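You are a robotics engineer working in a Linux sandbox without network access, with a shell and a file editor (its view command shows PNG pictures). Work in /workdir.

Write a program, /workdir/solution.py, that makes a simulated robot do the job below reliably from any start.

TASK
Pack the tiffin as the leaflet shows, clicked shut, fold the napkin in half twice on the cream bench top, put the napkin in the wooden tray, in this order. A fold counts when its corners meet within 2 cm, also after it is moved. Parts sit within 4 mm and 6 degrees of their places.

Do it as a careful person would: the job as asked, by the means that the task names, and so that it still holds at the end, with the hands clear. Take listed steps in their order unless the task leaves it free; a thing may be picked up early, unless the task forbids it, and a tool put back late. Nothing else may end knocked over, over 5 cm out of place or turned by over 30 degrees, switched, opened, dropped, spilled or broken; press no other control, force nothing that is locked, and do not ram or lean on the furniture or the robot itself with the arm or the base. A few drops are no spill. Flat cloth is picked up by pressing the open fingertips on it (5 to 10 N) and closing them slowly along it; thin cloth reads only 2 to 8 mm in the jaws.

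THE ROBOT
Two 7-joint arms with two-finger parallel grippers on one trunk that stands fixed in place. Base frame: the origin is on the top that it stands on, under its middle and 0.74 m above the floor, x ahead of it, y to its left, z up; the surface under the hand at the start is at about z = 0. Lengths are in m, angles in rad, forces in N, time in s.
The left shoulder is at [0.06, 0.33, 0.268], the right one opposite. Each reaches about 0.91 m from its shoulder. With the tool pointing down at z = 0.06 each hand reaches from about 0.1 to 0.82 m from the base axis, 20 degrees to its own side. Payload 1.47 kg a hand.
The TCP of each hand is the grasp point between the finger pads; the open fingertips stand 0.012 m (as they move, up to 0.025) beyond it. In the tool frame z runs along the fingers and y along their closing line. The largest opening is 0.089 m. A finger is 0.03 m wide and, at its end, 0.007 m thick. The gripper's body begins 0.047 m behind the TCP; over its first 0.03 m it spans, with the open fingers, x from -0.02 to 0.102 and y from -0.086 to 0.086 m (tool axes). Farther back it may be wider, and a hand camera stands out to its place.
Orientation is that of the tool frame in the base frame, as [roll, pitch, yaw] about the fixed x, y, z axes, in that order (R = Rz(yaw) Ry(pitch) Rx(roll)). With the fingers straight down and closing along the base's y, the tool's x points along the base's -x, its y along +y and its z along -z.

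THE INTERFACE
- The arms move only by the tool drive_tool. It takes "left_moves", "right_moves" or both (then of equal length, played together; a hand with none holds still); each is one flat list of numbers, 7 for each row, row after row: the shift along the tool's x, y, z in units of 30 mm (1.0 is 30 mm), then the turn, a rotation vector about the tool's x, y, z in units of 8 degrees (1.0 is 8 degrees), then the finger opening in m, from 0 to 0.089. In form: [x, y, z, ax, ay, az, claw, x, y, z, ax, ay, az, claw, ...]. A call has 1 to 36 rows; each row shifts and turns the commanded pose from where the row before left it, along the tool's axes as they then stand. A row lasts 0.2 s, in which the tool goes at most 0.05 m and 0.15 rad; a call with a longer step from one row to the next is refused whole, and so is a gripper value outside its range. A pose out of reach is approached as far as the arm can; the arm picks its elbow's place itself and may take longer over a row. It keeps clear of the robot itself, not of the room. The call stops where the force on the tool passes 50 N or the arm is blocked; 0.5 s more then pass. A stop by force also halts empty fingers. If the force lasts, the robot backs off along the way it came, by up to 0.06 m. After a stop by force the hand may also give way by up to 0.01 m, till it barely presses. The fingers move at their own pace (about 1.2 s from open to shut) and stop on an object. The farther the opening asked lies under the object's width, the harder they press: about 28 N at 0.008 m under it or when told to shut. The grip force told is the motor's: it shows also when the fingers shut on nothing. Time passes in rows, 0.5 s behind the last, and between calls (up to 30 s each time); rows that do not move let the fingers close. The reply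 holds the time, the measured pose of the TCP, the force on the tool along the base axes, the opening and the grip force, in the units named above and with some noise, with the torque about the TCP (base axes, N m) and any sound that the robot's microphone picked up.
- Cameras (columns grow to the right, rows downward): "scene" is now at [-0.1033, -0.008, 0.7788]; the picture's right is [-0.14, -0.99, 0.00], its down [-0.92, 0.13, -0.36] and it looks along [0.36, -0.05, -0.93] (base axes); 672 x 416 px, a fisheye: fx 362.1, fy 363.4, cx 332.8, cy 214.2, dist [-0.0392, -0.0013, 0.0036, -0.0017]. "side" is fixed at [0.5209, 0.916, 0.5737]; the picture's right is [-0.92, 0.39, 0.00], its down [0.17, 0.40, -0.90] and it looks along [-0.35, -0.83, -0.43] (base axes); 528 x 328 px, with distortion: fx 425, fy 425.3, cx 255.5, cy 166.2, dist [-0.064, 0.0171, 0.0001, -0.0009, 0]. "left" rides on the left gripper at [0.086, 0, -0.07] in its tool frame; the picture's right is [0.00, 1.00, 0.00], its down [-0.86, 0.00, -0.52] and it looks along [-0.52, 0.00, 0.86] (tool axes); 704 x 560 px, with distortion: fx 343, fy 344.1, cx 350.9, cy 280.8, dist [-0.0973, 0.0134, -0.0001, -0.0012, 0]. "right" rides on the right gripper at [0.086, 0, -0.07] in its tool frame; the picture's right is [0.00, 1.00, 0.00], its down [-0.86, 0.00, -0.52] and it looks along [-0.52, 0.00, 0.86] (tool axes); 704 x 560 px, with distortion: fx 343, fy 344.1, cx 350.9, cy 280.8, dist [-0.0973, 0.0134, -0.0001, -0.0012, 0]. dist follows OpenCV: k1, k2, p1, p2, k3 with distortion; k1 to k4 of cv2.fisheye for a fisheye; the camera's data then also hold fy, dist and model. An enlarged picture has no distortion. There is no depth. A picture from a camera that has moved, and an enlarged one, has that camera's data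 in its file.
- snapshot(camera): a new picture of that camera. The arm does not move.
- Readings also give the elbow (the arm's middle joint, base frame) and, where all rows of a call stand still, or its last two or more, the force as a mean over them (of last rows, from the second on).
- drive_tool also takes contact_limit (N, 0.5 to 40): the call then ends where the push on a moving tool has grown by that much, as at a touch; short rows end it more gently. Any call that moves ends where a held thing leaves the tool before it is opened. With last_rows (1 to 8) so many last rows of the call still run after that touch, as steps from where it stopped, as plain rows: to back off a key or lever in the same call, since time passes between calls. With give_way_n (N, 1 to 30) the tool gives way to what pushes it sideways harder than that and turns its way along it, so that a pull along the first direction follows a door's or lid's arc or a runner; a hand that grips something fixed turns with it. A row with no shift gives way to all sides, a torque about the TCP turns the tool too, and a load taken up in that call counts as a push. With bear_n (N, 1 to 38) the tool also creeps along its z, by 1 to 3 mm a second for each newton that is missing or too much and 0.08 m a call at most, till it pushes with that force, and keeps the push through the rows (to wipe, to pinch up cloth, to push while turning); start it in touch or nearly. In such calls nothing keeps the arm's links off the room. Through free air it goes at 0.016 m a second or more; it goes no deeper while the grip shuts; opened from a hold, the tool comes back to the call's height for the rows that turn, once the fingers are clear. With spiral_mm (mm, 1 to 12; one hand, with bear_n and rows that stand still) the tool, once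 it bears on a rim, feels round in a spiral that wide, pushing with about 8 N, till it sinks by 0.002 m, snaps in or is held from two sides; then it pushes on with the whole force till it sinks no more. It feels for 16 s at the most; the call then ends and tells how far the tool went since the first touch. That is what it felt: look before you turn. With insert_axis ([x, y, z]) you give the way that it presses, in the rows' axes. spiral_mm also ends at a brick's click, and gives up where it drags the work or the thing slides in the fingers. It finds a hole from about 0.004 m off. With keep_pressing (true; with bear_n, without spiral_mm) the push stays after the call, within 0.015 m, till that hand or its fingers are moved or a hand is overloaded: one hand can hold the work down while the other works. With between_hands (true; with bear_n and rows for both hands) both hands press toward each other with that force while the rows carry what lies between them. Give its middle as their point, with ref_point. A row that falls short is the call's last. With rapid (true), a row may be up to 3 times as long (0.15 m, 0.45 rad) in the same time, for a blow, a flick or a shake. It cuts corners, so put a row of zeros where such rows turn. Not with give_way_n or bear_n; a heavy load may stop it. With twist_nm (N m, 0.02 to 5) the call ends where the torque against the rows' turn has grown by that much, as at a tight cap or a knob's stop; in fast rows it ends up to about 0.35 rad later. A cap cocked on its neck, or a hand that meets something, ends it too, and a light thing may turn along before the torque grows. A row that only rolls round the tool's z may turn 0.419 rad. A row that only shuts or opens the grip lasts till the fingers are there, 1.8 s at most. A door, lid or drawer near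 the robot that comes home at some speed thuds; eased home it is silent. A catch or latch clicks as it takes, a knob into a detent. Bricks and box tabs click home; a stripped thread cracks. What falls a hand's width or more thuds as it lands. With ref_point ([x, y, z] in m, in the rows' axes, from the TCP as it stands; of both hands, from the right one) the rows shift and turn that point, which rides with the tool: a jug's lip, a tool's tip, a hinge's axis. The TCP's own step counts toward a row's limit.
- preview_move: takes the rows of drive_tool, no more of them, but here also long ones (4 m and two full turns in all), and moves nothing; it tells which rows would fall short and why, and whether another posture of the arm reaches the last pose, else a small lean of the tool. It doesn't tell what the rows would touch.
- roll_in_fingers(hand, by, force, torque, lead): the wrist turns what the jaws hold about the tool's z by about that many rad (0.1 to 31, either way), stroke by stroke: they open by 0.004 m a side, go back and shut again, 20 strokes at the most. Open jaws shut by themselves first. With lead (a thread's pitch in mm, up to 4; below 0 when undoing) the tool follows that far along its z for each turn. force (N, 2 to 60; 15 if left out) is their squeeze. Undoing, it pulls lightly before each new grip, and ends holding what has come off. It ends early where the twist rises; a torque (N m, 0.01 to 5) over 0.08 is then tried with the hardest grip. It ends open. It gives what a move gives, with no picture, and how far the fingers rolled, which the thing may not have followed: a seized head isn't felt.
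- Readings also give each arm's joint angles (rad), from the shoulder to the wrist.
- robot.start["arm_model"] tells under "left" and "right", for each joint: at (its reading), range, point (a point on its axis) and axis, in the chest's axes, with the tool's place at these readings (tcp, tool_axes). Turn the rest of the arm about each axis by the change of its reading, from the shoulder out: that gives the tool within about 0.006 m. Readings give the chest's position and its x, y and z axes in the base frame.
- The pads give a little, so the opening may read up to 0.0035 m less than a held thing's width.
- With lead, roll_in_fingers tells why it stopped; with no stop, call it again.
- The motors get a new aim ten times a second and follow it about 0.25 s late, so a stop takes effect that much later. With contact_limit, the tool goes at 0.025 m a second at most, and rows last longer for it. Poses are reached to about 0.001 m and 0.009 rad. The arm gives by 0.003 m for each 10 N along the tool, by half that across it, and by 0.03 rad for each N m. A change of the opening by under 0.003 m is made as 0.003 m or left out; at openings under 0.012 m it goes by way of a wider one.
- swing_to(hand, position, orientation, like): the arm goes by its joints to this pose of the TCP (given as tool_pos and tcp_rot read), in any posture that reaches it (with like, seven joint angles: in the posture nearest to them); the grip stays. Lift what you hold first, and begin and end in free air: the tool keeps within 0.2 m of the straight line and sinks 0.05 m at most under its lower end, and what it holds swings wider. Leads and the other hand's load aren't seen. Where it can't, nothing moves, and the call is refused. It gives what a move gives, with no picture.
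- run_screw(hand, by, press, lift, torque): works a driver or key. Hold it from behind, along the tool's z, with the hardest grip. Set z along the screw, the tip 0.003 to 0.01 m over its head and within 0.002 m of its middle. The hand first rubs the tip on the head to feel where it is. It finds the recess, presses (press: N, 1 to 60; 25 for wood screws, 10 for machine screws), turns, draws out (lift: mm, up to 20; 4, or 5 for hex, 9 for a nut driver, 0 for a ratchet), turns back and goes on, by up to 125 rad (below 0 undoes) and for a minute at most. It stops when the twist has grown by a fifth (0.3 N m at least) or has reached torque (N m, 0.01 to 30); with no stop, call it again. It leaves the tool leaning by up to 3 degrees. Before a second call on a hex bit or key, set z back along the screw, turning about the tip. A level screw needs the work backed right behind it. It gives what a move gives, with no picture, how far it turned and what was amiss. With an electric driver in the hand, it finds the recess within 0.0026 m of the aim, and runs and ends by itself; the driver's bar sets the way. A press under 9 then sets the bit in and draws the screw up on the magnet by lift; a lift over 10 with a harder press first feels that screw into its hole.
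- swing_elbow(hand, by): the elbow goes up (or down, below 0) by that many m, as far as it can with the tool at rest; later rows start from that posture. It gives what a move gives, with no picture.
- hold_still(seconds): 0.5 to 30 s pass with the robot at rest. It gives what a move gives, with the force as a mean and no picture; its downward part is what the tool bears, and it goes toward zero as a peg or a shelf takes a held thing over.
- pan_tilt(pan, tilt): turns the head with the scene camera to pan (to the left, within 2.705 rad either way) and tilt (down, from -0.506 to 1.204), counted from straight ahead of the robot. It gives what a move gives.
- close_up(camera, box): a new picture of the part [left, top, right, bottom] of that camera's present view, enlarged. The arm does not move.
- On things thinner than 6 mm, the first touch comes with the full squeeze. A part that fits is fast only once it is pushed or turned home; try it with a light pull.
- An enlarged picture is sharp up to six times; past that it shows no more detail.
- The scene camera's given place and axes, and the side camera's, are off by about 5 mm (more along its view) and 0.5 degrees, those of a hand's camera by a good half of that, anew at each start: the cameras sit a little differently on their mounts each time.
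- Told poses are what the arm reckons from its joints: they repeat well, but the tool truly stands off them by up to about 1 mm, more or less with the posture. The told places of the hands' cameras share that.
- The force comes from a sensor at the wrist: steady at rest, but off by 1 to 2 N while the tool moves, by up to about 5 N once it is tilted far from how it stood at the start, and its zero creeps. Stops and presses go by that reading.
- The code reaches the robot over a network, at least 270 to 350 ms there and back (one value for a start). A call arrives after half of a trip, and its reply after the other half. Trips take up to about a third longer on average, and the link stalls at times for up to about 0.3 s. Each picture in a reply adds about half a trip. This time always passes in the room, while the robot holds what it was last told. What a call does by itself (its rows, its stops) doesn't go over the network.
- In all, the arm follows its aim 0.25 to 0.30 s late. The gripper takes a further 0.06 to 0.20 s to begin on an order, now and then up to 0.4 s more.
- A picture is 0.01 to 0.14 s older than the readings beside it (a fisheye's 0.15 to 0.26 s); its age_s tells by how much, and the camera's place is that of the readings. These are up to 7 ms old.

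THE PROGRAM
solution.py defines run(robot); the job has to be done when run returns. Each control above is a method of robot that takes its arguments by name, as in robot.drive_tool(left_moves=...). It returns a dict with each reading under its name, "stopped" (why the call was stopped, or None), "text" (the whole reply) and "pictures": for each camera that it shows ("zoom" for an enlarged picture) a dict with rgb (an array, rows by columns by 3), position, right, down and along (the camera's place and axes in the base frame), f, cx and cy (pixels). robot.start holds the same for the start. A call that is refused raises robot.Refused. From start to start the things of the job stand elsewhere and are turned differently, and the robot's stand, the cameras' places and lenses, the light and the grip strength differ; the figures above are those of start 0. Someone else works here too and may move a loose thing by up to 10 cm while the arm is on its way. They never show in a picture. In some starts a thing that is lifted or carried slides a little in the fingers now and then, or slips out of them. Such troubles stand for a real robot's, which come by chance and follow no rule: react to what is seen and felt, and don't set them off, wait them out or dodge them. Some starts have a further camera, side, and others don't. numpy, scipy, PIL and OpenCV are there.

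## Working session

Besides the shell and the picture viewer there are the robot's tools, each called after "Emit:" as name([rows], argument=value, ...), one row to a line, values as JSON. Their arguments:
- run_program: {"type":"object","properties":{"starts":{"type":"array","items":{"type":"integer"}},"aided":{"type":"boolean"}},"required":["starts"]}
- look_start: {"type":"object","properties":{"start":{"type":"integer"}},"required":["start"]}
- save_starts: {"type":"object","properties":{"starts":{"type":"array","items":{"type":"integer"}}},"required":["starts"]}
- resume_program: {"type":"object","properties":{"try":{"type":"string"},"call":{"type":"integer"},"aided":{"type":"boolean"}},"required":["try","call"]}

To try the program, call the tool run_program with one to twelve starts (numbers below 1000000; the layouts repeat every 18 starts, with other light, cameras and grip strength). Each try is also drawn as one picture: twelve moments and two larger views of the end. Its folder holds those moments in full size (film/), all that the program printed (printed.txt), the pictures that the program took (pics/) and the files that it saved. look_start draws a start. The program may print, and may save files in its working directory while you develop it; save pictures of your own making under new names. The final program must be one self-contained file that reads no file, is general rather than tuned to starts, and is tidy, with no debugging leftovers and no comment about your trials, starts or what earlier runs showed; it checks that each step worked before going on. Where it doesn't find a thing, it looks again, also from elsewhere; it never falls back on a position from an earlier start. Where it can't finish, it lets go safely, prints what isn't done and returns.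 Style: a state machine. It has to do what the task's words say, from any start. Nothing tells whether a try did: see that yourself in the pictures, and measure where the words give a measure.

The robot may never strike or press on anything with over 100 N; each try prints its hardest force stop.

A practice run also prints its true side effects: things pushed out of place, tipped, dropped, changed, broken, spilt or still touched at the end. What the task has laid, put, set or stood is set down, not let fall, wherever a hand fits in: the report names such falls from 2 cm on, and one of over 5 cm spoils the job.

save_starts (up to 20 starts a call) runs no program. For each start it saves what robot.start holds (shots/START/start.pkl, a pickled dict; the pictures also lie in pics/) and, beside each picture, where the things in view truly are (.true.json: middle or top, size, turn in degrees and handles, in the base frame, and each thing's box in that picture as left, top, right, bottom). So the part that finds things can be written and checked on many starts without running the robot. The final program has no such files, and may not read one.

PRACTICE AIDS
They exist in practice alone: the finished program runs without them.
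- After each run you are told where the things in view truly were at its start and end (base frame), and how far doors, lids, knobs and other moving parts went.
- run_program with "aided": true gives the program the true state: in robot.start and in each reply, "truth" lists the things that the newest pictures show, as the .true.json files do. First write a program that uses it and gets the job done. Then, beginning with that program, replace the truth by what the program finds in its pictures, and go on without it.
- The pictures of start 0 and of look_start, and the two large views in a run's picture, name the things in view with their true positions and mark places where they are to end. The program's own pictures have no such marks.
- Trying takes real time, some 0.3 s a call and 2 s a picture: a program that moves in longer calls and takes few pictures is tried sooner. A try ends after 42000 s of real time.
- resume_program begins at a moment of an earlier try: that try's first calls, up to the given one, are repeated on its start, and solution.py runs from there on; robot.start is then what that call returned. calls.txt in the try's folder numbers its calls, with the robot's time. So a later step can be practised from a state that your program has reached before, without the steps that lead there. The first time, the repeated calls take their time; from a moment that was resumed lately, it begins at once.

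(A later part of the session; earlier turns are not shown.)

```bash
cd /workdir && cat src/10_base.py src/30_move.py
```

```text
"""Packs the tiffin, folds the napkin twice and puts it in the tray.

Every thing is found in the robot's own pictures by fitting a model of its
outline. Arm moves are planned against a model of the robot and of what was
seen. The job is a state machine; each state checks its result before the
next one starts. Lengths are in m, angles in rad, poses are 4 x 4 matrices.
"""
from dataclasses import dataclass
from itertools import islice, product

import cv2
import numpy as np
from scipy.spatial.transform import Rotation

DEG = np.pi / 180
X, Y, Z = np.eye(3)


class Setback(Exception):
    """A step did not work out and may be tried again."""


class Slipped(Setback):
    """The held thing is no longer in the fingers."""


# ---------------------------------------------------------------- geometry
# These functions take single values or whole arrays of them.

def norm(vectors):
    return np.sqrt(np.einsum('...i,...i', vectors, vectors))


def unit(vectors):
    return vectors / (norm(vectors)[..., None] + 1e-12)


def vector(x, y, z=0.0):
    return np.stack(np.broadcast_arrays(x, y, z), -1).astype(float)


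def towards(yaw):
    return vector(np.cos(yaw), np.sin(yaw))


def heading(direction):
    return np.arctan2(direction[..., 1], direction[..., 0])


def wrap(angle):
    return (angle + np.pi) % (2 * np.pi) - np.pi


def shift(offset):
    offset = np.asarray(offset, float)
    frame = np.tile(np.eye(4), offset.shape[:-1] + (1, 1))
    frame[..., :offset.shape[-1], 3] = offset
    return frame


def turn(axis, angle):
    cross = np.zeros(np.shape(axis)[:-1] + (4, 4))
    cross[..., [2, 0, 1], [1, 2, 0]], cross[..., [1, 2, 0], [2, 0, 1]] = axis, -axis
    angle = np.asarray(angle)[..., None, None]
    return np.eye(4) + np.sin(angle) * cross + (1 - np.cos(angle)) * (cross @ cross)


def spin(rotation_vector):
    return turn(unit(rotation_vector), norm(rotation_vector))


def spin_of(frame):
    return Rotation.from_matrix(frame[..., :3, :3].reshape(-1, 3, 3)).as_rotvec().reshape(frame.shape[:-2] + (3,))


def pose(position, axes):
    frame = shift(position)
    frame[:3, :3] = axes
    return frame


def upright(position, yaw):
    return shift(position) @ turn(Z, yaw)


def place_of(frame):
    return frame[..., :3, 3].copy()


def yaw_of(frame):
    return heading(frame[..., :3, 0])


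def turn_of(frame):
    return shift(-place_of(frame)) @ frame


def inverse(frame):
    return turn_of(frame).swapaxes(-1, -2) @ shift(-place_of(frame))


def apply(frame, points):
    points = np.asarray(points, float) @ frame[..., :3, :3].swapaxes(-1, -2)
    return points + (place_of(frame)[..., None, :] if points.ndim == frame.ndim else place_of(frame))


def raised(frame, height):
    return shift(vector(0, 0, height)) @ frame


def apart(first, second):
    return norm(place_of(first) - place_of(second))


def blend(first, last, share):
    step = inverse(first) @ last
    return first @ shift(share * place_of(step)) @ spin(share * spin_of(step))


def pointing(yaw, pitch=0.0):
    """Fingers down, camera on the yaw side; with pitch the fingers lean to that side."""
    return turn(Z, yaw) @ turn(X, np.pi) @ turn(Y, pitch)


def finger_length(width):
    """How far the fingertips stand beyond the TCP at this opening."""
    return 0.0255 - 2.6 * (width - 0.018) ** 2


def by_tips(frame, width):
    """The tool pose that has the middle of its fingertips in this frame."""
    return frame @ shift(vector(0, 0, -finger_length(width)))

# ------------------------------------------------------------------ moving

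OPEN = 0.089
CAMERA = np.array([0.086, 0.0, -0.07])
CAMERA_PITCH = 31 * DEG
REST = {'left': shift((0.33, 0.48, 0.38)) @ pointing(30 * DEG, 15 * DEG),
        'right': shift((0.32, -0.31, 0.39)) @ pointing(0, 15 * DEG)}

# Bodies are filled with balls: rows of x, y, z and radius.
NOBODY = np.array([[0, 0, 9.0, 0]])
MAST = np.array([[0, 0, 0.03, 0.055], [0, 0, 0.08, 0.04], [0.055, 0, 0.085, 0.03]]
                + [[-0.22 * (z - 0.08), 0, z, 0.025] for z in np.arange(0.12, 0.7, 0.04)])
PALM = np.array([[0, y, -0.071, 0.024] for y in (-0.03, 0, 0.03)]
                + [[0, y, -0.1, 0.03] for y in (-0.023, 0.023)]
                + [[0, y, -0.132, 0.036] for y in (-0.015, 0.015)]
                + [[0.088, 0, -0.073, 0.021], [0.058, 0, -0.1, 0.013], [-0.045, 0, -0.1, 0.018],
                   [-0.045, 0, -0.125, 0.018], [0, 0, -0.17, 0.043], [0, 0, -0.21, 0.046], [0, 0, -0.255, 0.05]])


def hand_balls(width):
    tip, half = finger_length(width), width / 2
    finger = [[x, half + 0.0035, tip - 0.0035, 0.0035] for x in (-0.006, 0.006)]
    finger += [[x, half + 0.005, tip - back, 0.005] for x in (-0.01, 0, 0.01) for back in (0.014, 0.024)]
    finger += [[x, half + 0.007, tip - 0.038, 0.008] for x in (-0.008, 0.008)]
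    finger += [[0, half + 0.012, tip - 0.058, 0.015], [0, 0.8 * half + 0.03, tip - 0.07, 0.014],
               [0, 0.6 * half + 0.046, tip - 0.082, 0.014]]
    return np.vstack([finger, np.array(finger) * [1, -1, 1, 1], PALM])


def balls_at(centres, radii):
    return np.concatenate([centres, np.broadcast_to(radii, centres.shape[:-1])[..., None]], -1)


def moved_balls(frame, balls):
    return balls_at(apply(frame, balls[:, :3]), balls[:, 3])


def joined(*bodies):
    return np.concatenate(bodies, -2)


def ball_gap(first, second):
    a, b = first[..., :3], second[..., :3]
    squares = norm(a)[..., None] ** 2 + norm(b)[..., None, :] ** 2 - 2 * a @ b.swapaxes(-1, -2)
    return (np.sqrt(abs(squares)) - first[..., 3:] - second[..., None, :, 3]).min((-1, -2))


def in_pieces(ways, step, angle):
    """Ways, which are lists of poses, cut alike into short, straight pieces."""
    ways = [np.broadcast_arrays(*way) for way in ways]
    fine = [[way[0]] for way in ways]
    for goals in list(zip(*ways))[1:]:
        starts = [way[-1] for way in fine]
        count = max(max(apart(a, b).max() / step, norm(spin_of(inverse(a) @ b)).max() / angle)
                    for a, b in zip(starts, goals))
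        for way, start, goal in zip(fine, starts, goals):
            way += [blend(start, goal, share) for share in np.linspace(0, 1, int(count) + 2)[1:]]
    return fine


def choices(*values):
    """Every combination of the values, as one flat array for each of them."""
    return [some.ravel() for some in np.meshgrid(*values, indexing='ij')]


def best_of(gaps, merits, complaint):
    """The number of the choice with the most merit among those that have clearance."""
    if not (gaps > 0).any():
        raise Setback(complaint)
    return np.where(gaps > 0, merits, -np.inf).argmax()


def outside(aside, above):
    """The distance from a body's side and top taken together, below 0 inside it."""
    return np.hypot(np.maximum(aside, 0), np.maximum(above, 0)) + np.minimum(np.maximum(aside, above), 0)


def local(frame, points):
    return np.moveaxis(apply(inverse(frame), points), -1, 0)


class Room:
    """What the arms must keep clear of: the bench, upright tubes, the tray, the leaflet and the walls."""

    def __init__(self):
        self.tubes = {'stands': [(0, 0, -1, 0.056, 0.012), (0.06, 0.33, -1, 0.065, 0.012),
                                 (0.06, -0.33, -1, 0.065, 0.012)]}
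        self.leaflet = self.tray = self.board = None
        self.front, self.right = 0.64, -0.43

    def gaps(self, points, ignore=()):
        gaps = [self.front - points[..., 0], points[..., 1] - self.right]
        for x, y, inner, outer, top in (tube for name in self.tubes if name not in ignore for tube in self.tubes[name]):
            away = np.hypot(points[..., 0] - x, points[..., 1] - y)
            gaps.append(outside(np.maximum(away - outer, inner - away), points[..., 2] - top))
        if self.tray is not None and 'tray' not in ignore:
            x, y, z = local(self.tray, points)
            beyond = outside(abs(x) - TRAY_HALF, abs(y) - TRAY_HALF)
            gaps.append(outside(np.maximum(beyond, -beyond - TRAY_WALL), z - TRAY_TOP))
        if self.leaflet is not None:
            x, y, z = local(self.leaflet, points)
            before = z * np.sin(LEAFLET_LEAN) - x * np.cos(LEAFLET_LEAN)
            gaps.append(np.max([before, abs(y) - LEAFLET_HALF, z - LEAFLET_TOP], axis=0))
        return np.min(gaps, axis=0)

    def gap(self, balls, ignore=()):
        over_bench = np.where(balls[..., 3] < 0.012, 1.0, balls[..., 2] - BOARD_TOP)
        return (np.minimum(self.gaps(balls[..., :3], ignore), over_bench) - balls[..., 3]).min(-1)

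    def free_top(self, points, ignore=()):
        """How far points on the bench lie from everything that stands on it."""
        gaps = [self.gaps(points * [1, 1, 0], ignore)]
        for name, frame, half in (('tray', self.tray, (TRAY_HALF, TRAY_HALF)), ('board', self.board, BOARD_HALF)):
            if frame is not None and name not in ignore:
                x, y, _ = local(frame, points)
                gaps.append(outside(abs(x) - half[0], abs(y) - half[1]))
        return np.min(gaps, axis=0)


class Arm:
    """One arm: its kinematics, its newest readings and the pose that it was last told."""

    def __init__(self, name, start):
        model, chest = start['arm_model'][name], np.array(start['chest position'])
        self.name = name
        self.at, self.limits = np.array(model['at']), np.array(model['range']) + [0.1, -0.1]
        self.pivots, self.axes = np.array(model['point']) + chest, unit(np.array(model['axis']))
        self.tool = pose(model['tcp'] + chest, Rotation.from_matrix(np.array(model['tool_axes']).T).as_matrix())
        self.shoulder, self.sense = self.pivots[0], np.sign(self.axes[0, 2])
        self.read(start)
        self.aim, self.opening = self.pose, min(self.width, OPEN)
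        self.load = np.zeros((0, 4))

    def read(self, reply):
        value = {key[len(self.name) + 1:]: reply[key] for key in reply if key.startswith(self.name + '_')}
        self.pose = pose(value['tool_pos'], Rotation.from_euler('xyz', value['tcp_rot']).as_matrix())
        self.joints, self.force = np.array(value['joint angles']), np.array(value['force'])
        self.width = value['grip_width']

    def chain(self, joints):
        """The tool pose, and a point and the direction of each joint's axis."""
        turns = turn(self.axes, joints - self.at)
        turns[..., :3, 3] = self.pivots - np.einsum('...ij,...j', turns[..., :3, :3], self.pivots)
        for i in range(1, 7):
            turns[..., i, :, :] = turns[..., i - 1, :, :] @ turns[..., i, :, :]
        pivots, axes = (np.einsum('...ij,...j', turns[..., :3, :3], some) for some in (self.pivots, self.axes))
        return turns[..., 6, :, :] @ self.tool, pivots + place_of(turns), axes

    def solve(self, goals, seeds):
        """Joint angles near the seeds for a row of goals, and which of them reach their goal."""
        joints, missed, busy = seeds.copy(), np.ones(len(seeds)), np.arange(len(seeds))
        for _ in range(30):
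            tool, pivots, axes = self.chain(joints[busy])
            error = np.c_[place_of(goals[busy]) - place_of(tool), 0.3 * spin_of(goals[busy] @ inverse(tool))]
            effects = np.concatenate([np.cross(axes, place_of(tool)[:, None] - pivots), 0.3 * axes], -1)
            weights = np.linalg.solve(effects.swapaxes(1, 2) @ effects + 1e-4 * np.eye(6), error[..., None])
            step = (effects @ weights)[..., 0]
            size, missed[busy] = abs(step).max(1), norm(error)
            joints[busy] = np.clip(joints[busy] + step / np.maximum(1, 2 * size[:, None]), *self.limits.T)
            busy = busy[size > 0.004]
            if not len(busy):
                break
        return joints, missed < 0.002

    def seeds(self, goals, swing):
        """Rough joint angles for a row of goals, with the elbow swung aside so far."""
        wrists = apply(goals, -0.2 * Z) - self.shoulder
        near = norm(wrists[:, :2]) < 0.27
        seeds = np.array([0, 0, 0, 2.0, 0, 1.1, 0]) + np.outer(near, [0, -0.5, 0, 0.6, 0, 0, 0])
        seeds[:, 2] = swing * (0.6 + 0.3 * near)
        seeds[:, 0] = self.sense * heading(wrists) - seeds[:, 2]
        seeds[:, 6] = np.clip(self.sense * yaw_of(inverse(self.chain(seeds)[0]) @ goals), -2.8, 2.8)
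        return seeds

    def balls(self, joints, width):
        """Balls for the column, the upper arm, the forearm and the hand with its load."""
        tool, pivots, axes = self.chain(joints)
        (shoulder, bend, elbow, wrist), axes = np.moveaxis(pivots, -2, 0)[1:5], np.moveaxis(axes, -2, 0)
        forward, inward = axes[4] * np.sign((axes[4] * (wrist - elbow)).sum(-1, keepdims=True)), self.sense * axes[1]
        column = [shoulder * [1, 1, 0] + z * Z for z in (0.03, 0.08, 0.13, 0.18, 0.23)]
        column += [shoulder + side * inward for side in (0, 0.05, 0.095)]
        upper = [shoulder + share * (bend - shoulder) + side * inward
                 for share, side in ((0.2, 0.095), (0.4, 0.07), (0.5, 0), (0.7, 0), (0.9, 0))]
        upper += [elbow + side * axes[3] for side in (-0.035, 0.035)]
        fore = [wrist - back * forward for back in (0.14, 0.2, 0.26)]
        fore += [wrist - back * forward + side * axes[5] for back in (0, 0.07) for side in (-0.035, 0.035)]
        return (balls_at(np.stack(column, -2), 0.051), balls_at(np.stack(upper, -2), [0.052] * 5 + [0.06] * 2),
                balls_at(np.stack(fore, -2), 0.05), moved_balls(tool, np.vstack([hand_balls(width), self.load])))

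    def body(self, joints=None, width=None):
        return joined(*(self.balls(self.joints, self.width) if joints is None else self.balls(joints, width)))


class Mover:
    """Plans and makes the moves of both arms."""

    def __init__(self, robot):
        self.robot = robot
        self.arms = self.left, self.right = Arm('left', robot.start), Arm('right', robot.start)
        self.room = Room()
        self.heard = ''

    def call(self, control, **arguments):
        try:
            reply = getattr(self.robot, control)(**arguments)
        except self.robot.Refused as refusal:
            raise Setback(f'{control} was refused: {refusal}') from None
        for arm in self.arms:
            if arm.name + '_tool_pos' in reply:
                arm.read(reply)
        self.heard += ' '.join(line for line in reply['text'].splitlines() if line.startswith('heard'))
        return reply

    def other(self, arm):
        return self.right if arm is self.left else self.left

    def gap(self, arm, joints, width, ignore, partner):
        """The least clearance of the arm in these postures; its hand may come closer than its links."""
        column, upper, fore, hand = arm.balls(joints, width)
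        links = joined(upper, fore)
        return np.min([self.room.gap(hand, ignore), self.room.gap(links) - 0.01,
                       ball_gap(hand, joined(column, upper)) - 0.012, ball_gap(hand, MAST) - 0.012,
                       ball_gap(links, MAST) - 0.015, ball_gap(fore, column) + 0.01,
                       ball_gap(joined(links, hand), partner) - 0.016], axis=0)

    def trace(self, arm, way, width, ignore=(), partner=None, enough=0.015):
        """Follows a way whose poses are rows of choices. Gives each choice's clearance and joint angles."""
        way = np.array([goals if goals.ndim == 3 else goals[None] for goals in way])
        partner = self.other(arm).body() if partner is None else partner
        partner = np.broadcast_to(partner, way.shape[:2] + partner.shape[-2:])
        best, traces = np.full(way.shape[1], -1.0), np.zeros(way.shape[:2] + (7,))
        for swing in (0, 1, -1):
            gaps, joints = np.where(best < enough, 1.0, -1.0), np.zeros_like(traces)
            for i, goals in enumerate(way):
                live = gaps > np.maximum(best, 0)
                if not live.any():
                    break
                seeds = joints[i - 1, live] if i else arm.seeds(goals[live], swing)
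                joints[i, live], reached = arm.solve(goals[live], seeds)
                found = np.where(reached, self.gap(arm, joints[i, live], width, ignore, partner[i, live]), -1)
                gaps[live] = np.minimum(gaps[live], found)
            better = gaps > np.where(best > 0, best + 0.003, 0)
            best[better], traces[:, better] = gaps[better], joints[:, better]
        return best, traces

    def plan(self, arm, way, width, ignore=(), partner=None):
        """For each choice of way: its clearance, below 0 where there is none, and the posture to begin in."""
        gaps, traces = self.trace(arm, in_pieces([way], 0.08, 0.5)[0], width, ignore, partner)
        return gaps, traces[0]

    def plan_both(self, ways, width, ignore=()):
        """The same for both arms moving side by side."""
        left_way, right_way = map(np.array, in_pieces(ways, 0.1, 0.6))
        gaps, left = self.trace(self.left, left_way, width, ignore, NOBODY)
        live, right = gaps > 0, np.zeros_like(left)
        both, right[:, live] = self.trace(self.right, right_way[:, live], width, ignore,
                                          self.left.body(left[:, live], width))
        gaps[live] = np.minimum(gaps[live], both)
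        return gaps, np.stack([left[0], right[0]], 1)

    def choose(self, way, width, merits, complaint, ignore=()):
        """The arm, the best choice of way for it and the posture to begin in. The other arm goes to rest."""
        plans = [self.plan(arm, way, width, ignore, self.resting_body(self.other(arm))) for arm in self.arms]
        gaps, postures = map(np.array, zip(*plans))
        busy = np.array([[0.005 * (apart(arm.pose, REST[arm.name]) > 0.01)] for arm in self.arms])
        which, best = divmod(best_of(gaps, merits + np.minimum(gaps, 0.015) + busy, complaint), gaps.shape[1])
        self.rest(self.arms[1 - which])
        return self.arms[which], best, postures[which, best]

    def rows(self, rows, **options):
        """Plays rows of (pose, opening) for one arm or both. Tells whether a touch ended them."""
        moves = {}
        for arm, some in rows.items():
            goals = np.array([arm.aim] + [goal for goal, _ in some])
            steps = inverse(goals[:-1]) @ goals[1:]
            moves[arm.name + '_moves'] = np.c_[place_of(steps) / 0.03, spin_of(steps) / (8 * DEG),
                                               [opening for _, opening in some]]
        stopped = None
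        for first in range(0, len(next(iter(moves.values()))), 36):
            part = {key: some[first:first + 36].ravel().tolist() for key, some in moves.items()}
            stopped = self.call('drive_tool', **part, **options)['stopped']
            for arm, some in rows.items():
                arm.aim, arm.opening = some[:first + 36][-1]
            if stopped:
                break
        missed = any(apart(arm.pose, arm.aim) > 0.01 for arm in rows)
        if stopped or missed or 'bear_n' in options:
            for arm in rows:
                arm.aim = shift(-0.0003 * arm.force) @ arm.pose
        return self.judge(stopped, missed and 'bear_n' not in options, touch='contact_limit' in options)

    @staticmethod
    def judge(stopped, missed, touch=False):
        if stopped and 'left the tool' in stopped:
            raise Slipped('it slipped out of the fingers')
        if stopped and touch and 'force on the tool changed' in stopped:
            return True
        if stopped or missed:
            raise Setback(f'a move fell short ({stopped or "out of reach"})')
        return False

    def drive(self, ways, step=0.035, **options):
        """Moves one arm or both in straight lines through their goals, side by side."""
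        fine = in_pieces([[arm.aim, *way] for arm, way in ways.items()], step, 0.12)
        return self.rows({arm: [(goal, arm.opening) for goal in way[1:]] for arm, way in zip(ways, fine)}, **options)

    def go(self, arm, *goals, **options):
        return self.drive({arm: goals}, **options)

    def lift(self, arm, height, **options):
        return self.go(arm, raised(arm.aim, height), **options)

    def feel(self, arm, goal, force=4, step=0.002):
        """Creeps to the goal. Tells whether the hand touched something on the way."""
        return self.go(arm, goal, step=step, contact_limit=force)

    def grip(self, arm, opening):
        if opening != arm.opening:
            self.rows({arm: [(arm.aim, opening)] * 2})

    def swing(self, arm, goal, joints):
        """Moves by the joints. Tells whether the robot agreed to it."""
        angles = Rotation.from_matrix(goal[:3, :3]).as_euler('xyz')
        try:
            reply = self.call('swing_to', hand=arm.name, position=goal[:3, 3].tolist(),
                              orientation=angles.tolist(), like=joints.tolist())
        except Setback:
            return False
        missed = apart(arm.pose, goal) > 0.01
        arm.aim = arm.pose if missed or reply['stopped'] else goal
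        self.judge(reply['stopped'], missed)
        return True

    def swing_stops(self, arm, first, last, margin, ignore):
        """The postures that split a swing into pieces that keep near their lines; None if it isn't clear."""
        count = int(abs(last - first).max() / 0.07) + 3
        way = np.linspace(first, last, count)
        margins = np.minimum(0.002 * np.minimum(np.arange(count), np.arange(count)[::-1]) - 0.004, margin)
        if (self.gap(arm, way, arm.opening, ignore, self.other(arm).body()) < margins)[1:-1].any():
            return None
        tools = place_of(arm.chain(way)[0])
        bulge = norm(np.cross(tools - tools[0], unit(tools[-1] - tools[0]))).max()
        sag = min(tools[0, 2], tools[-1, 2]) - tools[:, 2].min()
        return list(np.linspace(first, last, int(max(bulge / 0.12, sag / 0.03)) + 2)[1:])

    def routes(self, arm, goal, joints, ignore):
        """Clear ways to the goal, the plainest first: how far to rise, the postures to swing to, how far to sink."""
        heights, partner = np.array([0, 0.05, 0.1, 0.16, 0.24]), self.other(arm).body()
        ends = []
        for frame, posture in ((arm.pose, arm.joints), (goal, joints)):
            postures, reached = arm.solve(raised(frame, heights), np.tile(posture, (5, 1)))
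            clear = (reached & (self.gap(arm, postures, arm.opening, ignore, partner) > -0.005)) | (heights == 0)
            ends.append(list(zip(heights, postures[np.logical_and.accumulate(clear)])))
        pairs = sorted(product(*ends), key=lambda pair: pair[0][0] + pair[1][0])
        detours = np.random.default_rng(0).normal(size=(40, 7)) * np.linspace(0.15, 0.7, 40)[:, None]
        for margin, asides in ((0.02, [None]), (0.01, [None]), (0.01, detours), (0.002, [None])):
            for aside, ((rise, first), (drop, last)) in product(asides, pairs[::1 if len(asides) == 1 else 4]):
                vias = [] if aside is None else [np.clip((first + last) / 2 + aside, *arm.limits.T)]
                legs = [self.swing_stops(arm, a, b, margin, ignore) for a, b in zip([first] + vias, vias + [last])]
                if None not in legs:
                    yield rise, sum(legs, []), drop

    def travel(self, arm, goal, joints=None, ignore=()):
        """Swings to the goal through free air, by another way where one is refused."""
        if joints is None:
            (gap,), (joints,) = self.plan(arm, [goal], arm.opening, ignore)
            if gap <= 0:
                raise Setback('a pose is out of reach')
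        for tried in range(6):
            route = next(islice(self.routes(arm, goal, joints, ignore), tried * tried, None), None)
            if route is None:
                break
            rise, postures, drop = route
            if rise:
                self.lift(arm, rise)
            goals = [arm.chain(posture)[0] for posture in postures[:-1]] + [raised(goal, drop)]
            if all(self.swing(arm, *stop) for stop in zip(goals, postures)):
                if drop:
                    self.go(arm, goal)
                return
        raise Setback('there is no clear way for the arm')

    def rest(self, arm):
        if apart(arm.pose, REST[arm.name]) > 0.01:
            self.travel(arm, REST[arm.name])

    def resting_body(self, arm):
        goals = REST[arm.name][None]
        return arm.body(arm.solve(goals, arm.seeds(goals, 0))[0][0], OPEN)


def viewing(point, yaw, distance, lean):
    """The tool pose whose camera stands on the yaw side of the point and looks at it, leaning so far."""
    eye = upright(point, yaw) @ shift(vector(distance * np.sin(lean), 0, distance * np.cos(lean)))
    return eye @ pointing(0, CAMERA_PITCH - lean - 13 * DEG) @ shift(-CAMERA)
```

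```bash
cd /workdir && cat src/20_see.py src/35_eyes.py src/45_gingham.py
```

```text
# ------------------------------------------------------------------ seeing

class View:
    """A picture, its camera, and the parts of the robot that may be in the way."""

    def __init__(self, picture, carrier, mount, cover, load):
        self.picture, self.rgb = picture, np.asarray(picture['rgb'], np.uint8)
        axes = np.array([picture[key] for key in ('right', 'down', 'along')]).T
        self.carrier, self.told = carrier, inverse(carrier) @ pose(picture['position'], axes)
        self.remount(mount)
        self.cover, self.load = cover[norm(cover[:, :3] - self.eye) > cover[:, 3] + 0.012], load
        self.tones = cv2.GaussianBlur(np.log(self.rgb.astype(np.float32) + 20), (0, 0), 0.9)
        self.grain = 0.003 + 3 * np.median(norm(self.tones[1:, :] - self.tones[:-1, :]))
        self.edges = edge_field(self.tones, self.grain)

    def remount(self, mount):
        """Shifts and turns the camera on its carrier."""
        self.camera = self.carrier @ nudged(self.told, mount)
        self.eye = place_of(self.camera)

    def project(self, points):
        lens, local = self.picture, (points - self.eye) @ self.camera[:3, :3]
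        x, y, depth = local[..., 0], local[..., 1], np.maximum(local[..., 2], 1e-3)
        if lens.get('model') == 'fisheye':
            away = np.hypot(x, y) + 1e-12
            angle = np.arctan2(away, depth)
            gain = angle * np.polyval([*lens['dist'][::-1], 1], angle ** 2) / away
            x, y = x * gain, y * gain
        else:
            k1, k2, p1, p2, k3 = lens.get('dist', np.zeros(5))
            x, y = np.clip(x / depth, -9, 9), np.clip(y / depth, -9, 9)
            square = x * x + y * y
            gain = np.polyval([k3, k2, k1, 1], np.minimum(square, 3))
            x, y = (x * gain + 2 * p1 * x * y + p2 * (square + 2 * x * x),
                    y * gain + 2 * p2 * x * y + p1 * (square + 2 * y * y))
        return np.stack([lens['cx'] + lens['f'] * x, lens['cy'] + lens.get('fy', lens['f']) * y], -1)

    def scale(self, point):
        """Pixels for a metre at this point."""
        return self.picture['f'] / max((point - self.eye) @ self.camera[:3, 2], 0.03)

    def inside(self, pixels):
        return ((pixels > 3) & (pixels < np.array(self.rgb.shape[1::-1]) - 4)).all(-1)

    def sees(self, points, held=False):
        balls = self.cover if held else np.vstack([self.cover, self.load])
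        rays, centres = points - self.eye, balls[:, :3] - self.eye
        lengths = norm(rays)[:, None]
        along = rays @ centres.T / lengths
        nearest = np.clip(along, 0, lengths)
        aside = norm(centres) ** 2 - 2 * nearest * along + nearest ** 2
        return (aside > (balls[:, 3] + 0.002) ** 2).all(1) & self.inside(self.project(points))

    def colours(self, points):
        return sample(self.rgb, self.project(points)).astype(float)

    def flattened(self, grid):
        """The picture redrawn on a grid of points, and where it really shows them."""
        coarse = grid[::4, ::4]
        seen = self.sees(coarse.reshape(-1, 3)).reshape(coarse.shape[:2]).astype(np.uint8)
        seen = cv2.resize(cv2.erode(seen, None), grid.shape[1::-1], interpolation=cv2.INTER_NEAREST)
        return self.colours(grid).astype(np.float32), seen > 0


def nudged(frame, change):
    return shift(place_of(frame) + change[:3]) @ spin(change[3:]) @ turn_of(frame)


def sample(image, pixels):
    flat = np.asarray(pixels, np.float32).reshape(-1, 2)
    padded = np.resize(flat, (len(flat) // 1024 + 1, 1024, 2))
    values = cv2.remap(image, padded, None, cv2.INTER_LINEAR, borderMode=cv2.BORDER_REPLICATE)
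    return values.reshape(-1, *image.shape[2:])[:len(flat)].reshape(*pixels.shape[:-1], *image.shape[2:])


def edge_field(tones, grain):
    """Cosine and sine of twice each pixel's edge direction, fading where the edge is within the grain."""
    dx, dy = (cv2.Sobel(tones, cv2.CV_32F, *order) / 8 for order in ((1, 0), (0, 1)))
    xx, yy, xy = (dx * dx).sum(2), (dy * dy).sum(2), (dx * dy).sum(2)
    return np.dstack([xx - yy, 2 * xy]) / (xx + yy + np.float32(grain) ** 2)[..., None]


def level_grid(low, high, height, pitch):
    x, y = np.meshgrid(np.arange(low[0], high[0], pitch), np.arange(low[1], high[1], pitch))
    return np.dstack([x, y, np.full_like(x, height)])


def peaks(scores, count, spacing):
    """Row and column of the highest local maxima."""
    scores = scores.astype(np.float32)
    rows, columns = np.nonzero(scores == cv2.dilate(scores, np.ones((2 * spacing + 1,) * 2, np.uint8)))
    return [(rows[i], columns[i]) for i in np.argsort(-scores[rows, columns])[:count]]


def find_circles(view, low, high, height, radii, count):
    """Likely middles of level, concentric circles."""
    pitch = 0.00125
    grid = level_grid(low, high, height, pitch)
    image, seen = view.flattened(grid)
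    field = edge_field(cv2.GaussianBlur(np.log(image + 20), (0, 0), 1.0), view.grain) * seen[..., None]
    reach = int(max(radii) / pitch) + 3
    y, x = np.mgrid[-reach:reach + 1, -reach:reach + 1] * pitch
    band = sum(np.exp(-0.5 * ((np.hypot(x, y) - radius) / pitch) ** 2) for radius in radii)
    twice = 2 * np.arctan2(y, x)
    scores = sum(cv2.filter2D(field[..., i], -1, band * wave(twice) / band.sum(), borderType=cv2.BORDER_CONSTANT)
                 for i, wave in enumerate((np.cos, np.sin)))
    return [grid[peak] for peak in peaks(scores, count, 6)]


def find_pattern(values, grid, pattern, reach, yaws, count=1):
    """Poses on the grid at which the values look most like pattern(x, y), with their scores."""
    pitch = grid[0, 1, 0] - grid[0, 0, 0]
    y, x = np.mgrid[-int(reach / pitch):int(reach / pitch) + 1, -int(reach / pitch):int(reach / pitch) + 1] * pitch
    scores = []
    for yaw in yaws:
        kernel = pattern(x * np.cos(yaw) + y * np.sin(yaw), y * np.cos(yaw) - x * np.sin(yaw)).astype(np.float32)
        kernel /= np.where(kernel > 0, kernel[kernel > 0].sum(), 1e-9 - kernel[kernel < 0].sum())
        scores.append(cv2.filter2D(values.astype(np.float32), -1, kernel, borderType=cv2.BORDER_CONSTANT))
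    best, which = np.max(scores, 0), np.argmax(scores, 0)
    return [(best[peak], upright(grid[peak], yaws[which[peak]])) for peak in peaks(best, count, 5)]


# Outlines are rows of a point, the line's direction there and a weight. A shape
# is a function that gives the outline as seen from an eye, in the thing's own frame.

def lines(points, directions, weights=1.0):
    points = np.asarray(points, float)
    return np.c_[points, unit(np.broadcast_to(directions, points.shape)), np.broadcast_to(weights, len(points))]


def circle(radius, centre, weight=1.0):
    count = int(np.clip(radius / 0.0007, 10, 64))
    outward = towards(np.arange(count) * 2 * np.pi / count)
    return lines(centre + radius * outward, np.cross(Z, outward), weight)


def polygon(corners, count, weight=1.0):
    corners, shares = np.array(corners, float), (np.arange(count)[:, None] + 0.5) / count
    return np.vstack([lines(a + shares * (b - a), b - a, weight) for a, b in zip(corners, np.roll(corners, -1, 0))])


def rectangle(centre, half_x, half_y, count, weight=1.0):
    return polygon(centre + np.array([[1, 1, 0], [-1, 1, 0], [-1, -1, 0], [1, -1, 0]]) * [half_x, half_y, 0],
                   count, weight)


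def rod(eye, path, radius):
    along = unit(np.gradient(path, axis=0))
    aside = unit(np.cross(along, eye - path))
    return np.vstack([lines(path + side * radius * aside, along) for side in (1, -1)])


def block(eye, centre, half):
    """The outer contour of a box."""
    faces, found = eye - centre, []
    for a, one, two in product(range(3), (1, -1), (1, -1)):
        b, c = (a + 1) % 3, (a + 2) % 3
        count = max(3, int(half[a] / 0.003))
        points = np.zeros((count, 3))
        points[:, a], points[:, b], points[:, c] = (np.arange(count) + 0.5) / count * 2 - 1, one, two
        if (one * faces[b] > half[b]) != (two * faces[c] > half[c]):
            found.append(lines(centre + points * half, np.eye(3)[a]))
    return np.vstack(found)


def can(eye, radius, foot, height, near_top=1.0):
    """An upright cylinder: its top edge, the near half of its bottom edge, and its flanks."""
    top, bottom = circle(radius, foot + height * Z), circle(radius, foot, 0.6)
    near = ((top[:, :2] - foot[:2]) * (eye[:2] - top[:, :2])).sum(1) > 0
    top[near, 6] = near_top
    away = norm(eye[:2] - foot[:2])
    spread = np.arccos(min(1.0, radius / (away + 1e-9)))
    heights = np.arange(0.004, height - 0.002, 0.005)[:, None] * Z
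    flanks = [lines(foot + radius * towards(heading(eye - foot) + side * spread) + heights, Z,
                    np.clip(away / radius - 1.3, 0, 1)) for side in (1, -1)]
    return np.vstack([top, bottom[near], *flanks])


def unscreened(eye, outline, radius, foot, height):
    """The outline without what an upright cylinder hides."""
    start, ray = outline[:, :3] - foot, eye - outline[:, :3]
    limit = (height - start[:, 2]) / np.where(ray[:, 2] > 1e-6, ray[:, 2], 1e-6)
    share = np.clip(-(start[:, :2] * ray[:, :2]).sum(1) / (norm(ray[:, :2]) ** 2 + 1e-12), 0, np.maximum(limit, 0))
    return outline[(limit < 0) | (norm(start[:, :2] + share[:, None] * ray[:, :2]) > radius)]


@dataclass
class Sighting:
    """A shape at a pose; spread tells how far each of its shifts and turns may be off."""
    shape: object
    pose: np.ndarray
    spread: tuple = (0.005, 0.005, 0.0005, 0.002, 0.002, 0.05)
    held: bool = False

    def outline(self, view):
        """Points in the base frame, the picture's directions across the lines there, and weights."""
        own = self.shape(apply(inverse(self.pose), view.eye))
        points, along = apply(self.pose, own[:, :3]), own[:, 3:6] @ self.pose[:3, :3].T
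        keep = view.sees(points, self.held) & (own[:, 6] > 0)
        points, along = points[keep], along[keep]
        across = unit(view.project(points + 1e-4 * along) - view.project(points))[:, ::-1] * [1, -1]
        return points, across, own[keep, 6], own[:, 6].sum()

    def scores(self, views, shifts, slack=0.0):
        """How well the outline lies on edges of the pictures, up to 1, for each shift."""
        total, count = np.zeros(len(shifts)), 1e-9
        for view in views:
            points, across, weights, whole = self.outline(view)
            if len(points):
                blur = slack * view.scale(points.mean(0))
                edges = cv2.GaussianBlur(view.edges, (0, 0), blur) if blur > 0.5 else view.edges
                twice = np.c_[across[:, 0] ** 2 - across[:, 1] ** 2, 2 * across[:, 0] * across[:, 1]]
                total += (sample(edges, view.project(points + shifts[:, None])) * twice).sum(2) @ weights
                count += weights.sum()
        return total / max(count, 0.3 * whole)

    def score(self, views):
        return self.scores(views, np.zeros((1, 3)))[0]

    def scan(self, views, reach, step=0.0012):
        """Shifts the sighting level, to where its outline fits best."""
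        shifts = level_grid((-reach, -reach), (reach + 1e-6, reach + 1e-6), 0, step).reshape(-1, 3)
        scores = self.scores(views, shifts, step / 2)
        self.pose = shift(shifts[scores.argmax()]) @ self.pose
        return scores.max()


def edges_near(view, pixels, across, reach):
    """For each pixel, how far across its line the likeliest edge lies, and how distinct that is."""
    step = max(0.5, reach / 10)
    offsets = np.arange(-reach - 2 * step, reach + 2.01 * step, step)
    profile = np.mean([sample(view.tones, (pixels + aside * across[:, ::-1] * [1, -1])[:, None]
                              + offsets[:, None] * across[:, None]) for aside in (-2, 0, 2)], axis=0)
    slope = norm(profile[:, 2:] - profile[:, :-2]) / (2 * step)
    before, at, after = slope[:, :-2], slope[:, 1:-1], slope[:, 2:]
    merit = np.minimum(at, 6 * view.grain) * np.exp(-(offsets[2:-2] / reach) ** 2) * (at >= before) * (at > after)
    best = np.arange(len(pixels)), merit.argmax(1)
    fine = 0.5 * (before[best] - after[best]) / (before[best] - 2 * at[best] + after[best] - 1e-9)
    return (offsets[2:-2][best[1]] + step * np.clip(fine, -1, 1),
            np.clip(at[best] / view.grain - 0.4, 0, 1) * (merit[best] > 0))


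def fit(views, sightings, reach=0.003, mount=None):
    """Moves the sightings onto the edges of the pictures. Given a mount, that is fitted too and returned."""
    spreads = np.concatenate([sighting.spread for sighting in sightings] + [[0.003] * 3 + [0.005] * 3])
    moved = np.zeros(len(spreads))
    for share in (1, 1, 0.6, 0.6, 0.35, 0.35, 0.2, 0.2, 0.2):
        normal, right = np.diag(spreads ** -2.0), -moved / spreads ** 2
        for view, (i, sighting) in product(views, enumerate(sightings)):
            points, across, weights, _ = sighting.outline(view)
            if len(points) < 4:
                continue
            pixels, scale = view.project(points), view.scale(points.mean(0))
            window = max(2.0, share * reach * scale)
            misses, clarity = edges_near(view, pixels, across, window)
            weights = weights * clarity / (1 + (2.5 * misses / window) ** 2) / (0.5 + 0.0005 * scale) ** 2
            pull = np.array([((view.project(points + 1e-5 * axis) - pixels) * across).sum(1) / 1e-5
                             for axis in (X, Y, Z)]).T
            jacobian = np.zeros((len(points), len(spreads)))
            jacobian[:, 6 * i:6 * i + 6] = np.c_[pull, np.cross(points - sighting.pose[:3, 3], pull)]
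            if mount is not None:
                axes = view.carrier[:3, :3]
                jacobian[:, -6:] = -np.c_[pull @ axes, np.cross(points - view.eye, pull) @ axes]
            normal += jacobian.T * weights @ jacobian
            right += jacobian.T @ (weights * misses)
        step = np.linalg.solve(normal, right)
        moved += step
        for sighting, change in zip(sightings, step.reshape(-1, 6)):
            sighting.pose = nudged(sighting.pose, change)
        if mount is not None:
            mount = mount + step[-6:]
            for view in views:
                view.remount(mount)
    return mount


LEAFLET_HALF, LEAFLET_TOP, LEAFLET_LEAN = 0.21, 0.266, 36 * DEG
TRAY_HALF, TRAY_WALL, TRAY_TOP, TRAY_FLOOR = 0.113, 0.008, 0.022, 0.005
BOARD_HALF, BOARD_TOP = np.array([0.17, 0.125]), 0.009

def bench_colour(view):
    """The colour of the brighter, nearly colourless half of the picture."""
    colours = view.rgb[::4, ::4].reshape(-1, 3).astype(float)
    colours = colours[colours.min(1) > 0.6 * colours.max(1)]
    return np.median(colours[colours.sum(1) >= np.median(colours.sum(1))], axis=0)


class Eyes:
    """Takes pictures, and knows how each camera sits on its mount and tints what it sees."""

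    def __init__(self, mover):
        self.mover = mover
        self.mounts = {name: np.zeros(6) for name in ('left', 'right', 'scene')}
        self.whites = {}
        self.plain = {name: self.view(name, mover.robot.start['pictures'][name]) for name in ('left', 'right')}

    def carrier(self, camera):
        return {'left': self.mover.left.pose, 'right': self.mover.right.pose, 'scene': np.eye(4)}[camera]

    def view(self, camera, picture):
        arms = self.mover.left, self.mover.right
        cover = [MAST[:3]] + [arm.body()[:-len(arm.load) or None] for arm in arms]
        load = np.vstack([moved_balls(arm.pose, arm.load) for arm in arms])
        view = View(picture, self.carrier(camera), self.mounts[camera], np.vstack(cover), load)
        view.white = self.whites.setdefault(camera, bench_colour(view))
        return view

    def look(self, camera):
        self.plain[camera] = self.view(camera, self.mover.call('snapshot', camera=camera)['pictures'][camera])
        return self.plain[camera]

    def close_up(self, camera, point, radius):
        """An enlarged picture of the ball around this point."""
        plain = self.plain[camera]
        point = apply(plain.carrier @ inverse(self.carrier(camera)), point)
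        size = np.array(plain.rgb.shape[1::-1])
        half = np.clip(radius * plain.scale(point), 45, size.min() / 2 - 1)
        middle = np.clip(plain.project(point), half, size - half)
        box = [int(value) for value in (*(middle - half), *(middle + half))]
        return self.view(camera, self.mover.call('close_up', camera=camera, box=box)['pictures']['zoom'])

    def look_at(self, arm, point, radius, distance=0.3, lean=10 * DEG, yaw=None):
        """Brings the hand's camera over the point and takes an enlarged picture."""
        yaw = yaw_of(arm.pose) if yaw is None else yaw
        farther, aside = choices((0, 0.06), np.arange(-180, 180, 20) * DEG)
        goals = viewing(point, yaw + aside, distance + farther, lean)
        gaps, postures = self.mover.plan(arm, [goals], arm.opening)
        best = best_of(gaps, np.minimum(gaps, 0.02) - 0.01 * abs(aside) - 0.2 * farther, 'the camera cannot get there')
        self.mover.travel(arm, goals[best], postures[best])
        return self.close_up(arm.name, point, radius)

# ------------------------------------------------------- seeing the napkin

SIDE = 0.30
PERIOD, STRIPE = 0.0311, 0.0105
FIRST_STRIPE = {'red': 0.0, 'white': 0.0202}
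HEMS = list(product(FIRST_STRIPE, repeat=2))


def disc(size):
    return cv2.getStructuringElement(cv2.MORPH_ELLIPSE, (size, size))


def stripes_in(image, white):
    """1 on narrow bands that are redder than what lies around them, else 0, whatever the shade."""
    red, green, blue = np.moveaxis(np.log(cv2.GaussianBlur(image, (0, 0), 0.7) / white + 0.08), -1, 0)
    redness = np.maximum(red - green - np.maximum(green - blue, 0), -0.05).astype(np.float32)
    ground = cv2.morphologyEx(cv2.GaussianBlur(redness, (0, 0), 1.5), cv2.MORPH_OPEN, disc(19))
    return np.clip((redness - cv2.blur(np.minimum(ground, 0.06), (9, 9)) - 0.045) / 0.06, 0, 1)


def on_stripe(distance, hem):
    return abs((distance - FIRST_STRIPE[hem] + PERIOD / 2) % PERIOD - PERIOD / 2) < STRIPE / 2


def corner_pattern(x, y, hems, size=0.062, margin=0.034, outside=0.25):
    """The napkin's corner, lying in the quarter of positive x and y: stripes 1, white and bench below 0."""
    near = (x < size) & (y < size) & (x > -margin) & (y > -margin)
    cloth = np.where(on_stripe(x, hems[0]) | on_stripe(y, hems[1]), 1.0, -1.0)
    return near * np.where((x > 0) & (y > 0), cloth, -outside)


@dataclass
class Corner:
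    """A corner of the napkin: its hems run along the pose's x and y; hems tells the colour of each."""
    pose: np.ndarray
    hems: tuple
    score: float

    def precedes(self, other):
        """Whether the other one can be the next corner along this one's y."""
        return self.hems[0] == other.hems[1] and self.hems[1] != other.hems[0]


class Gingham:
    """The napkin's stripes as seen from above."""

    def __init__(self, view, centre, reach, height=0.002):
        self.grid = level_grid(centre - reach, centre + reach, height, 0.0015)
        image, seen = view.flattened(self.grid)
        self.values, self.seen = (stripes_in(image, view.white) * seen).astype(np.float32), seen.astype(np.float32)

    def at(self, points, image=None):
        image = self.values if image is None else image
        return sample(image, (points[..., :2] - self.grid[0, 0, :2]) / 0.0015)

    def mask(self):
        stripes = cv2.morphologyEx((self.values > 0.5).astype(np.uint8), cv2.MORPH_OPEN, np.ones((2, 2)))
        filled = cv2.morphologyEx(stripes, cv2.MORPH_CLOSE, disc(21))
        _, labels, stats, _ = cv2.connectedComponentsWithStats(filled)
        return labels == 1 + stats[1:, cv2.CC_STAT_AREA].argmax() if len(stats) > 1 else filled > 0

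    def cloth(self):
        """The points that the napkin covers."""
        return self.grid[self.mask()]

    def rim(self, depth):
        """Points all round the napkin, so far inside its outline."""
        inner = cv2.distanceTransform(self.mask().astype(np.uint8), cv2.DIST_L2, 5) * 0.0015 > depth
        pixels = np.vstack(cv2.findContours(inner.astype(np.uint8), cv2.RETR_EXTERNAL, cv2.CHAIN_APPROX_NONE)[0])
        return self.grid[pixels[::6, 0, 1], pixels[::6, 0, 0]] * [1, 1, 0]

    def settle(self, frame, hems, reach=0.003, swing=4 * DEG):
        """The corner that fits best near this pose. Its score is 1 for a flat corner on a bare top."""
        own = level_grid((-0.034, -0.034), (0.062, 0.062), 0, 0.0013).reshape(-1, 3)
        weights, seen = corner_pattern(own[:, 0], own[:, 1], hems), self.at(apply(frame, own), self.seen) > 0.5
        parts = [seen & part for part in (weights == 1, weights == -1, (own[:, :2] < -0.003).any(1))]
        weights = sum(factor * part / max(part.sum(), 600) for factor, part in zip((1, -1, -2), parts))
        shifts = level_grid((-reach, -reach), (reach * 1.01, reach * 1.01), 0, reach / 3).reshape(-1, 1, 3)
        frames = frame @ turn(Z, np.linspace(-swing, swing, 7))
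        scores = self.at(apply(frames, own)[:, None] + shifts) @ weights
        turned, shifted = np.unravel_index(scores.argmax(), scores.shape)
        return Corner(shift(shifts[shifted, 0]) @ frames[turned], hems, scores.max())

    def search(self, kinds, yaws):
        found = [self.settle(frame, hems) for hems in kinds
                 for _, frame in find_pattern(self.values, self.grid, lambda x, y: corner_pattern(x, y, hems), 0.088,
                                              yaws, count=5)]
        return sorted(found, key=lambda corner: -corner.score)

    def corner_near(self, frame, kinds, reach):
        found = self.search(kinds, yaw_of(frame) + np.arange(-24, 25, 6) * DEG)
        return next((corner for corner in found if apart(corner.pose, frame) < 1.4 * reach), Corner(frame, kinds[0], 0))

    def corners(self):
        """The corners that lie flat and free, the clearest first."""
        kept = []
        for corner in self.search(HEMS, np.arange(0, 360, 6) * DEG):
            if all(apart(corner.pose, other.pose) > 0.05 for other in kept):
                kept.append(corner)
        return kept
```

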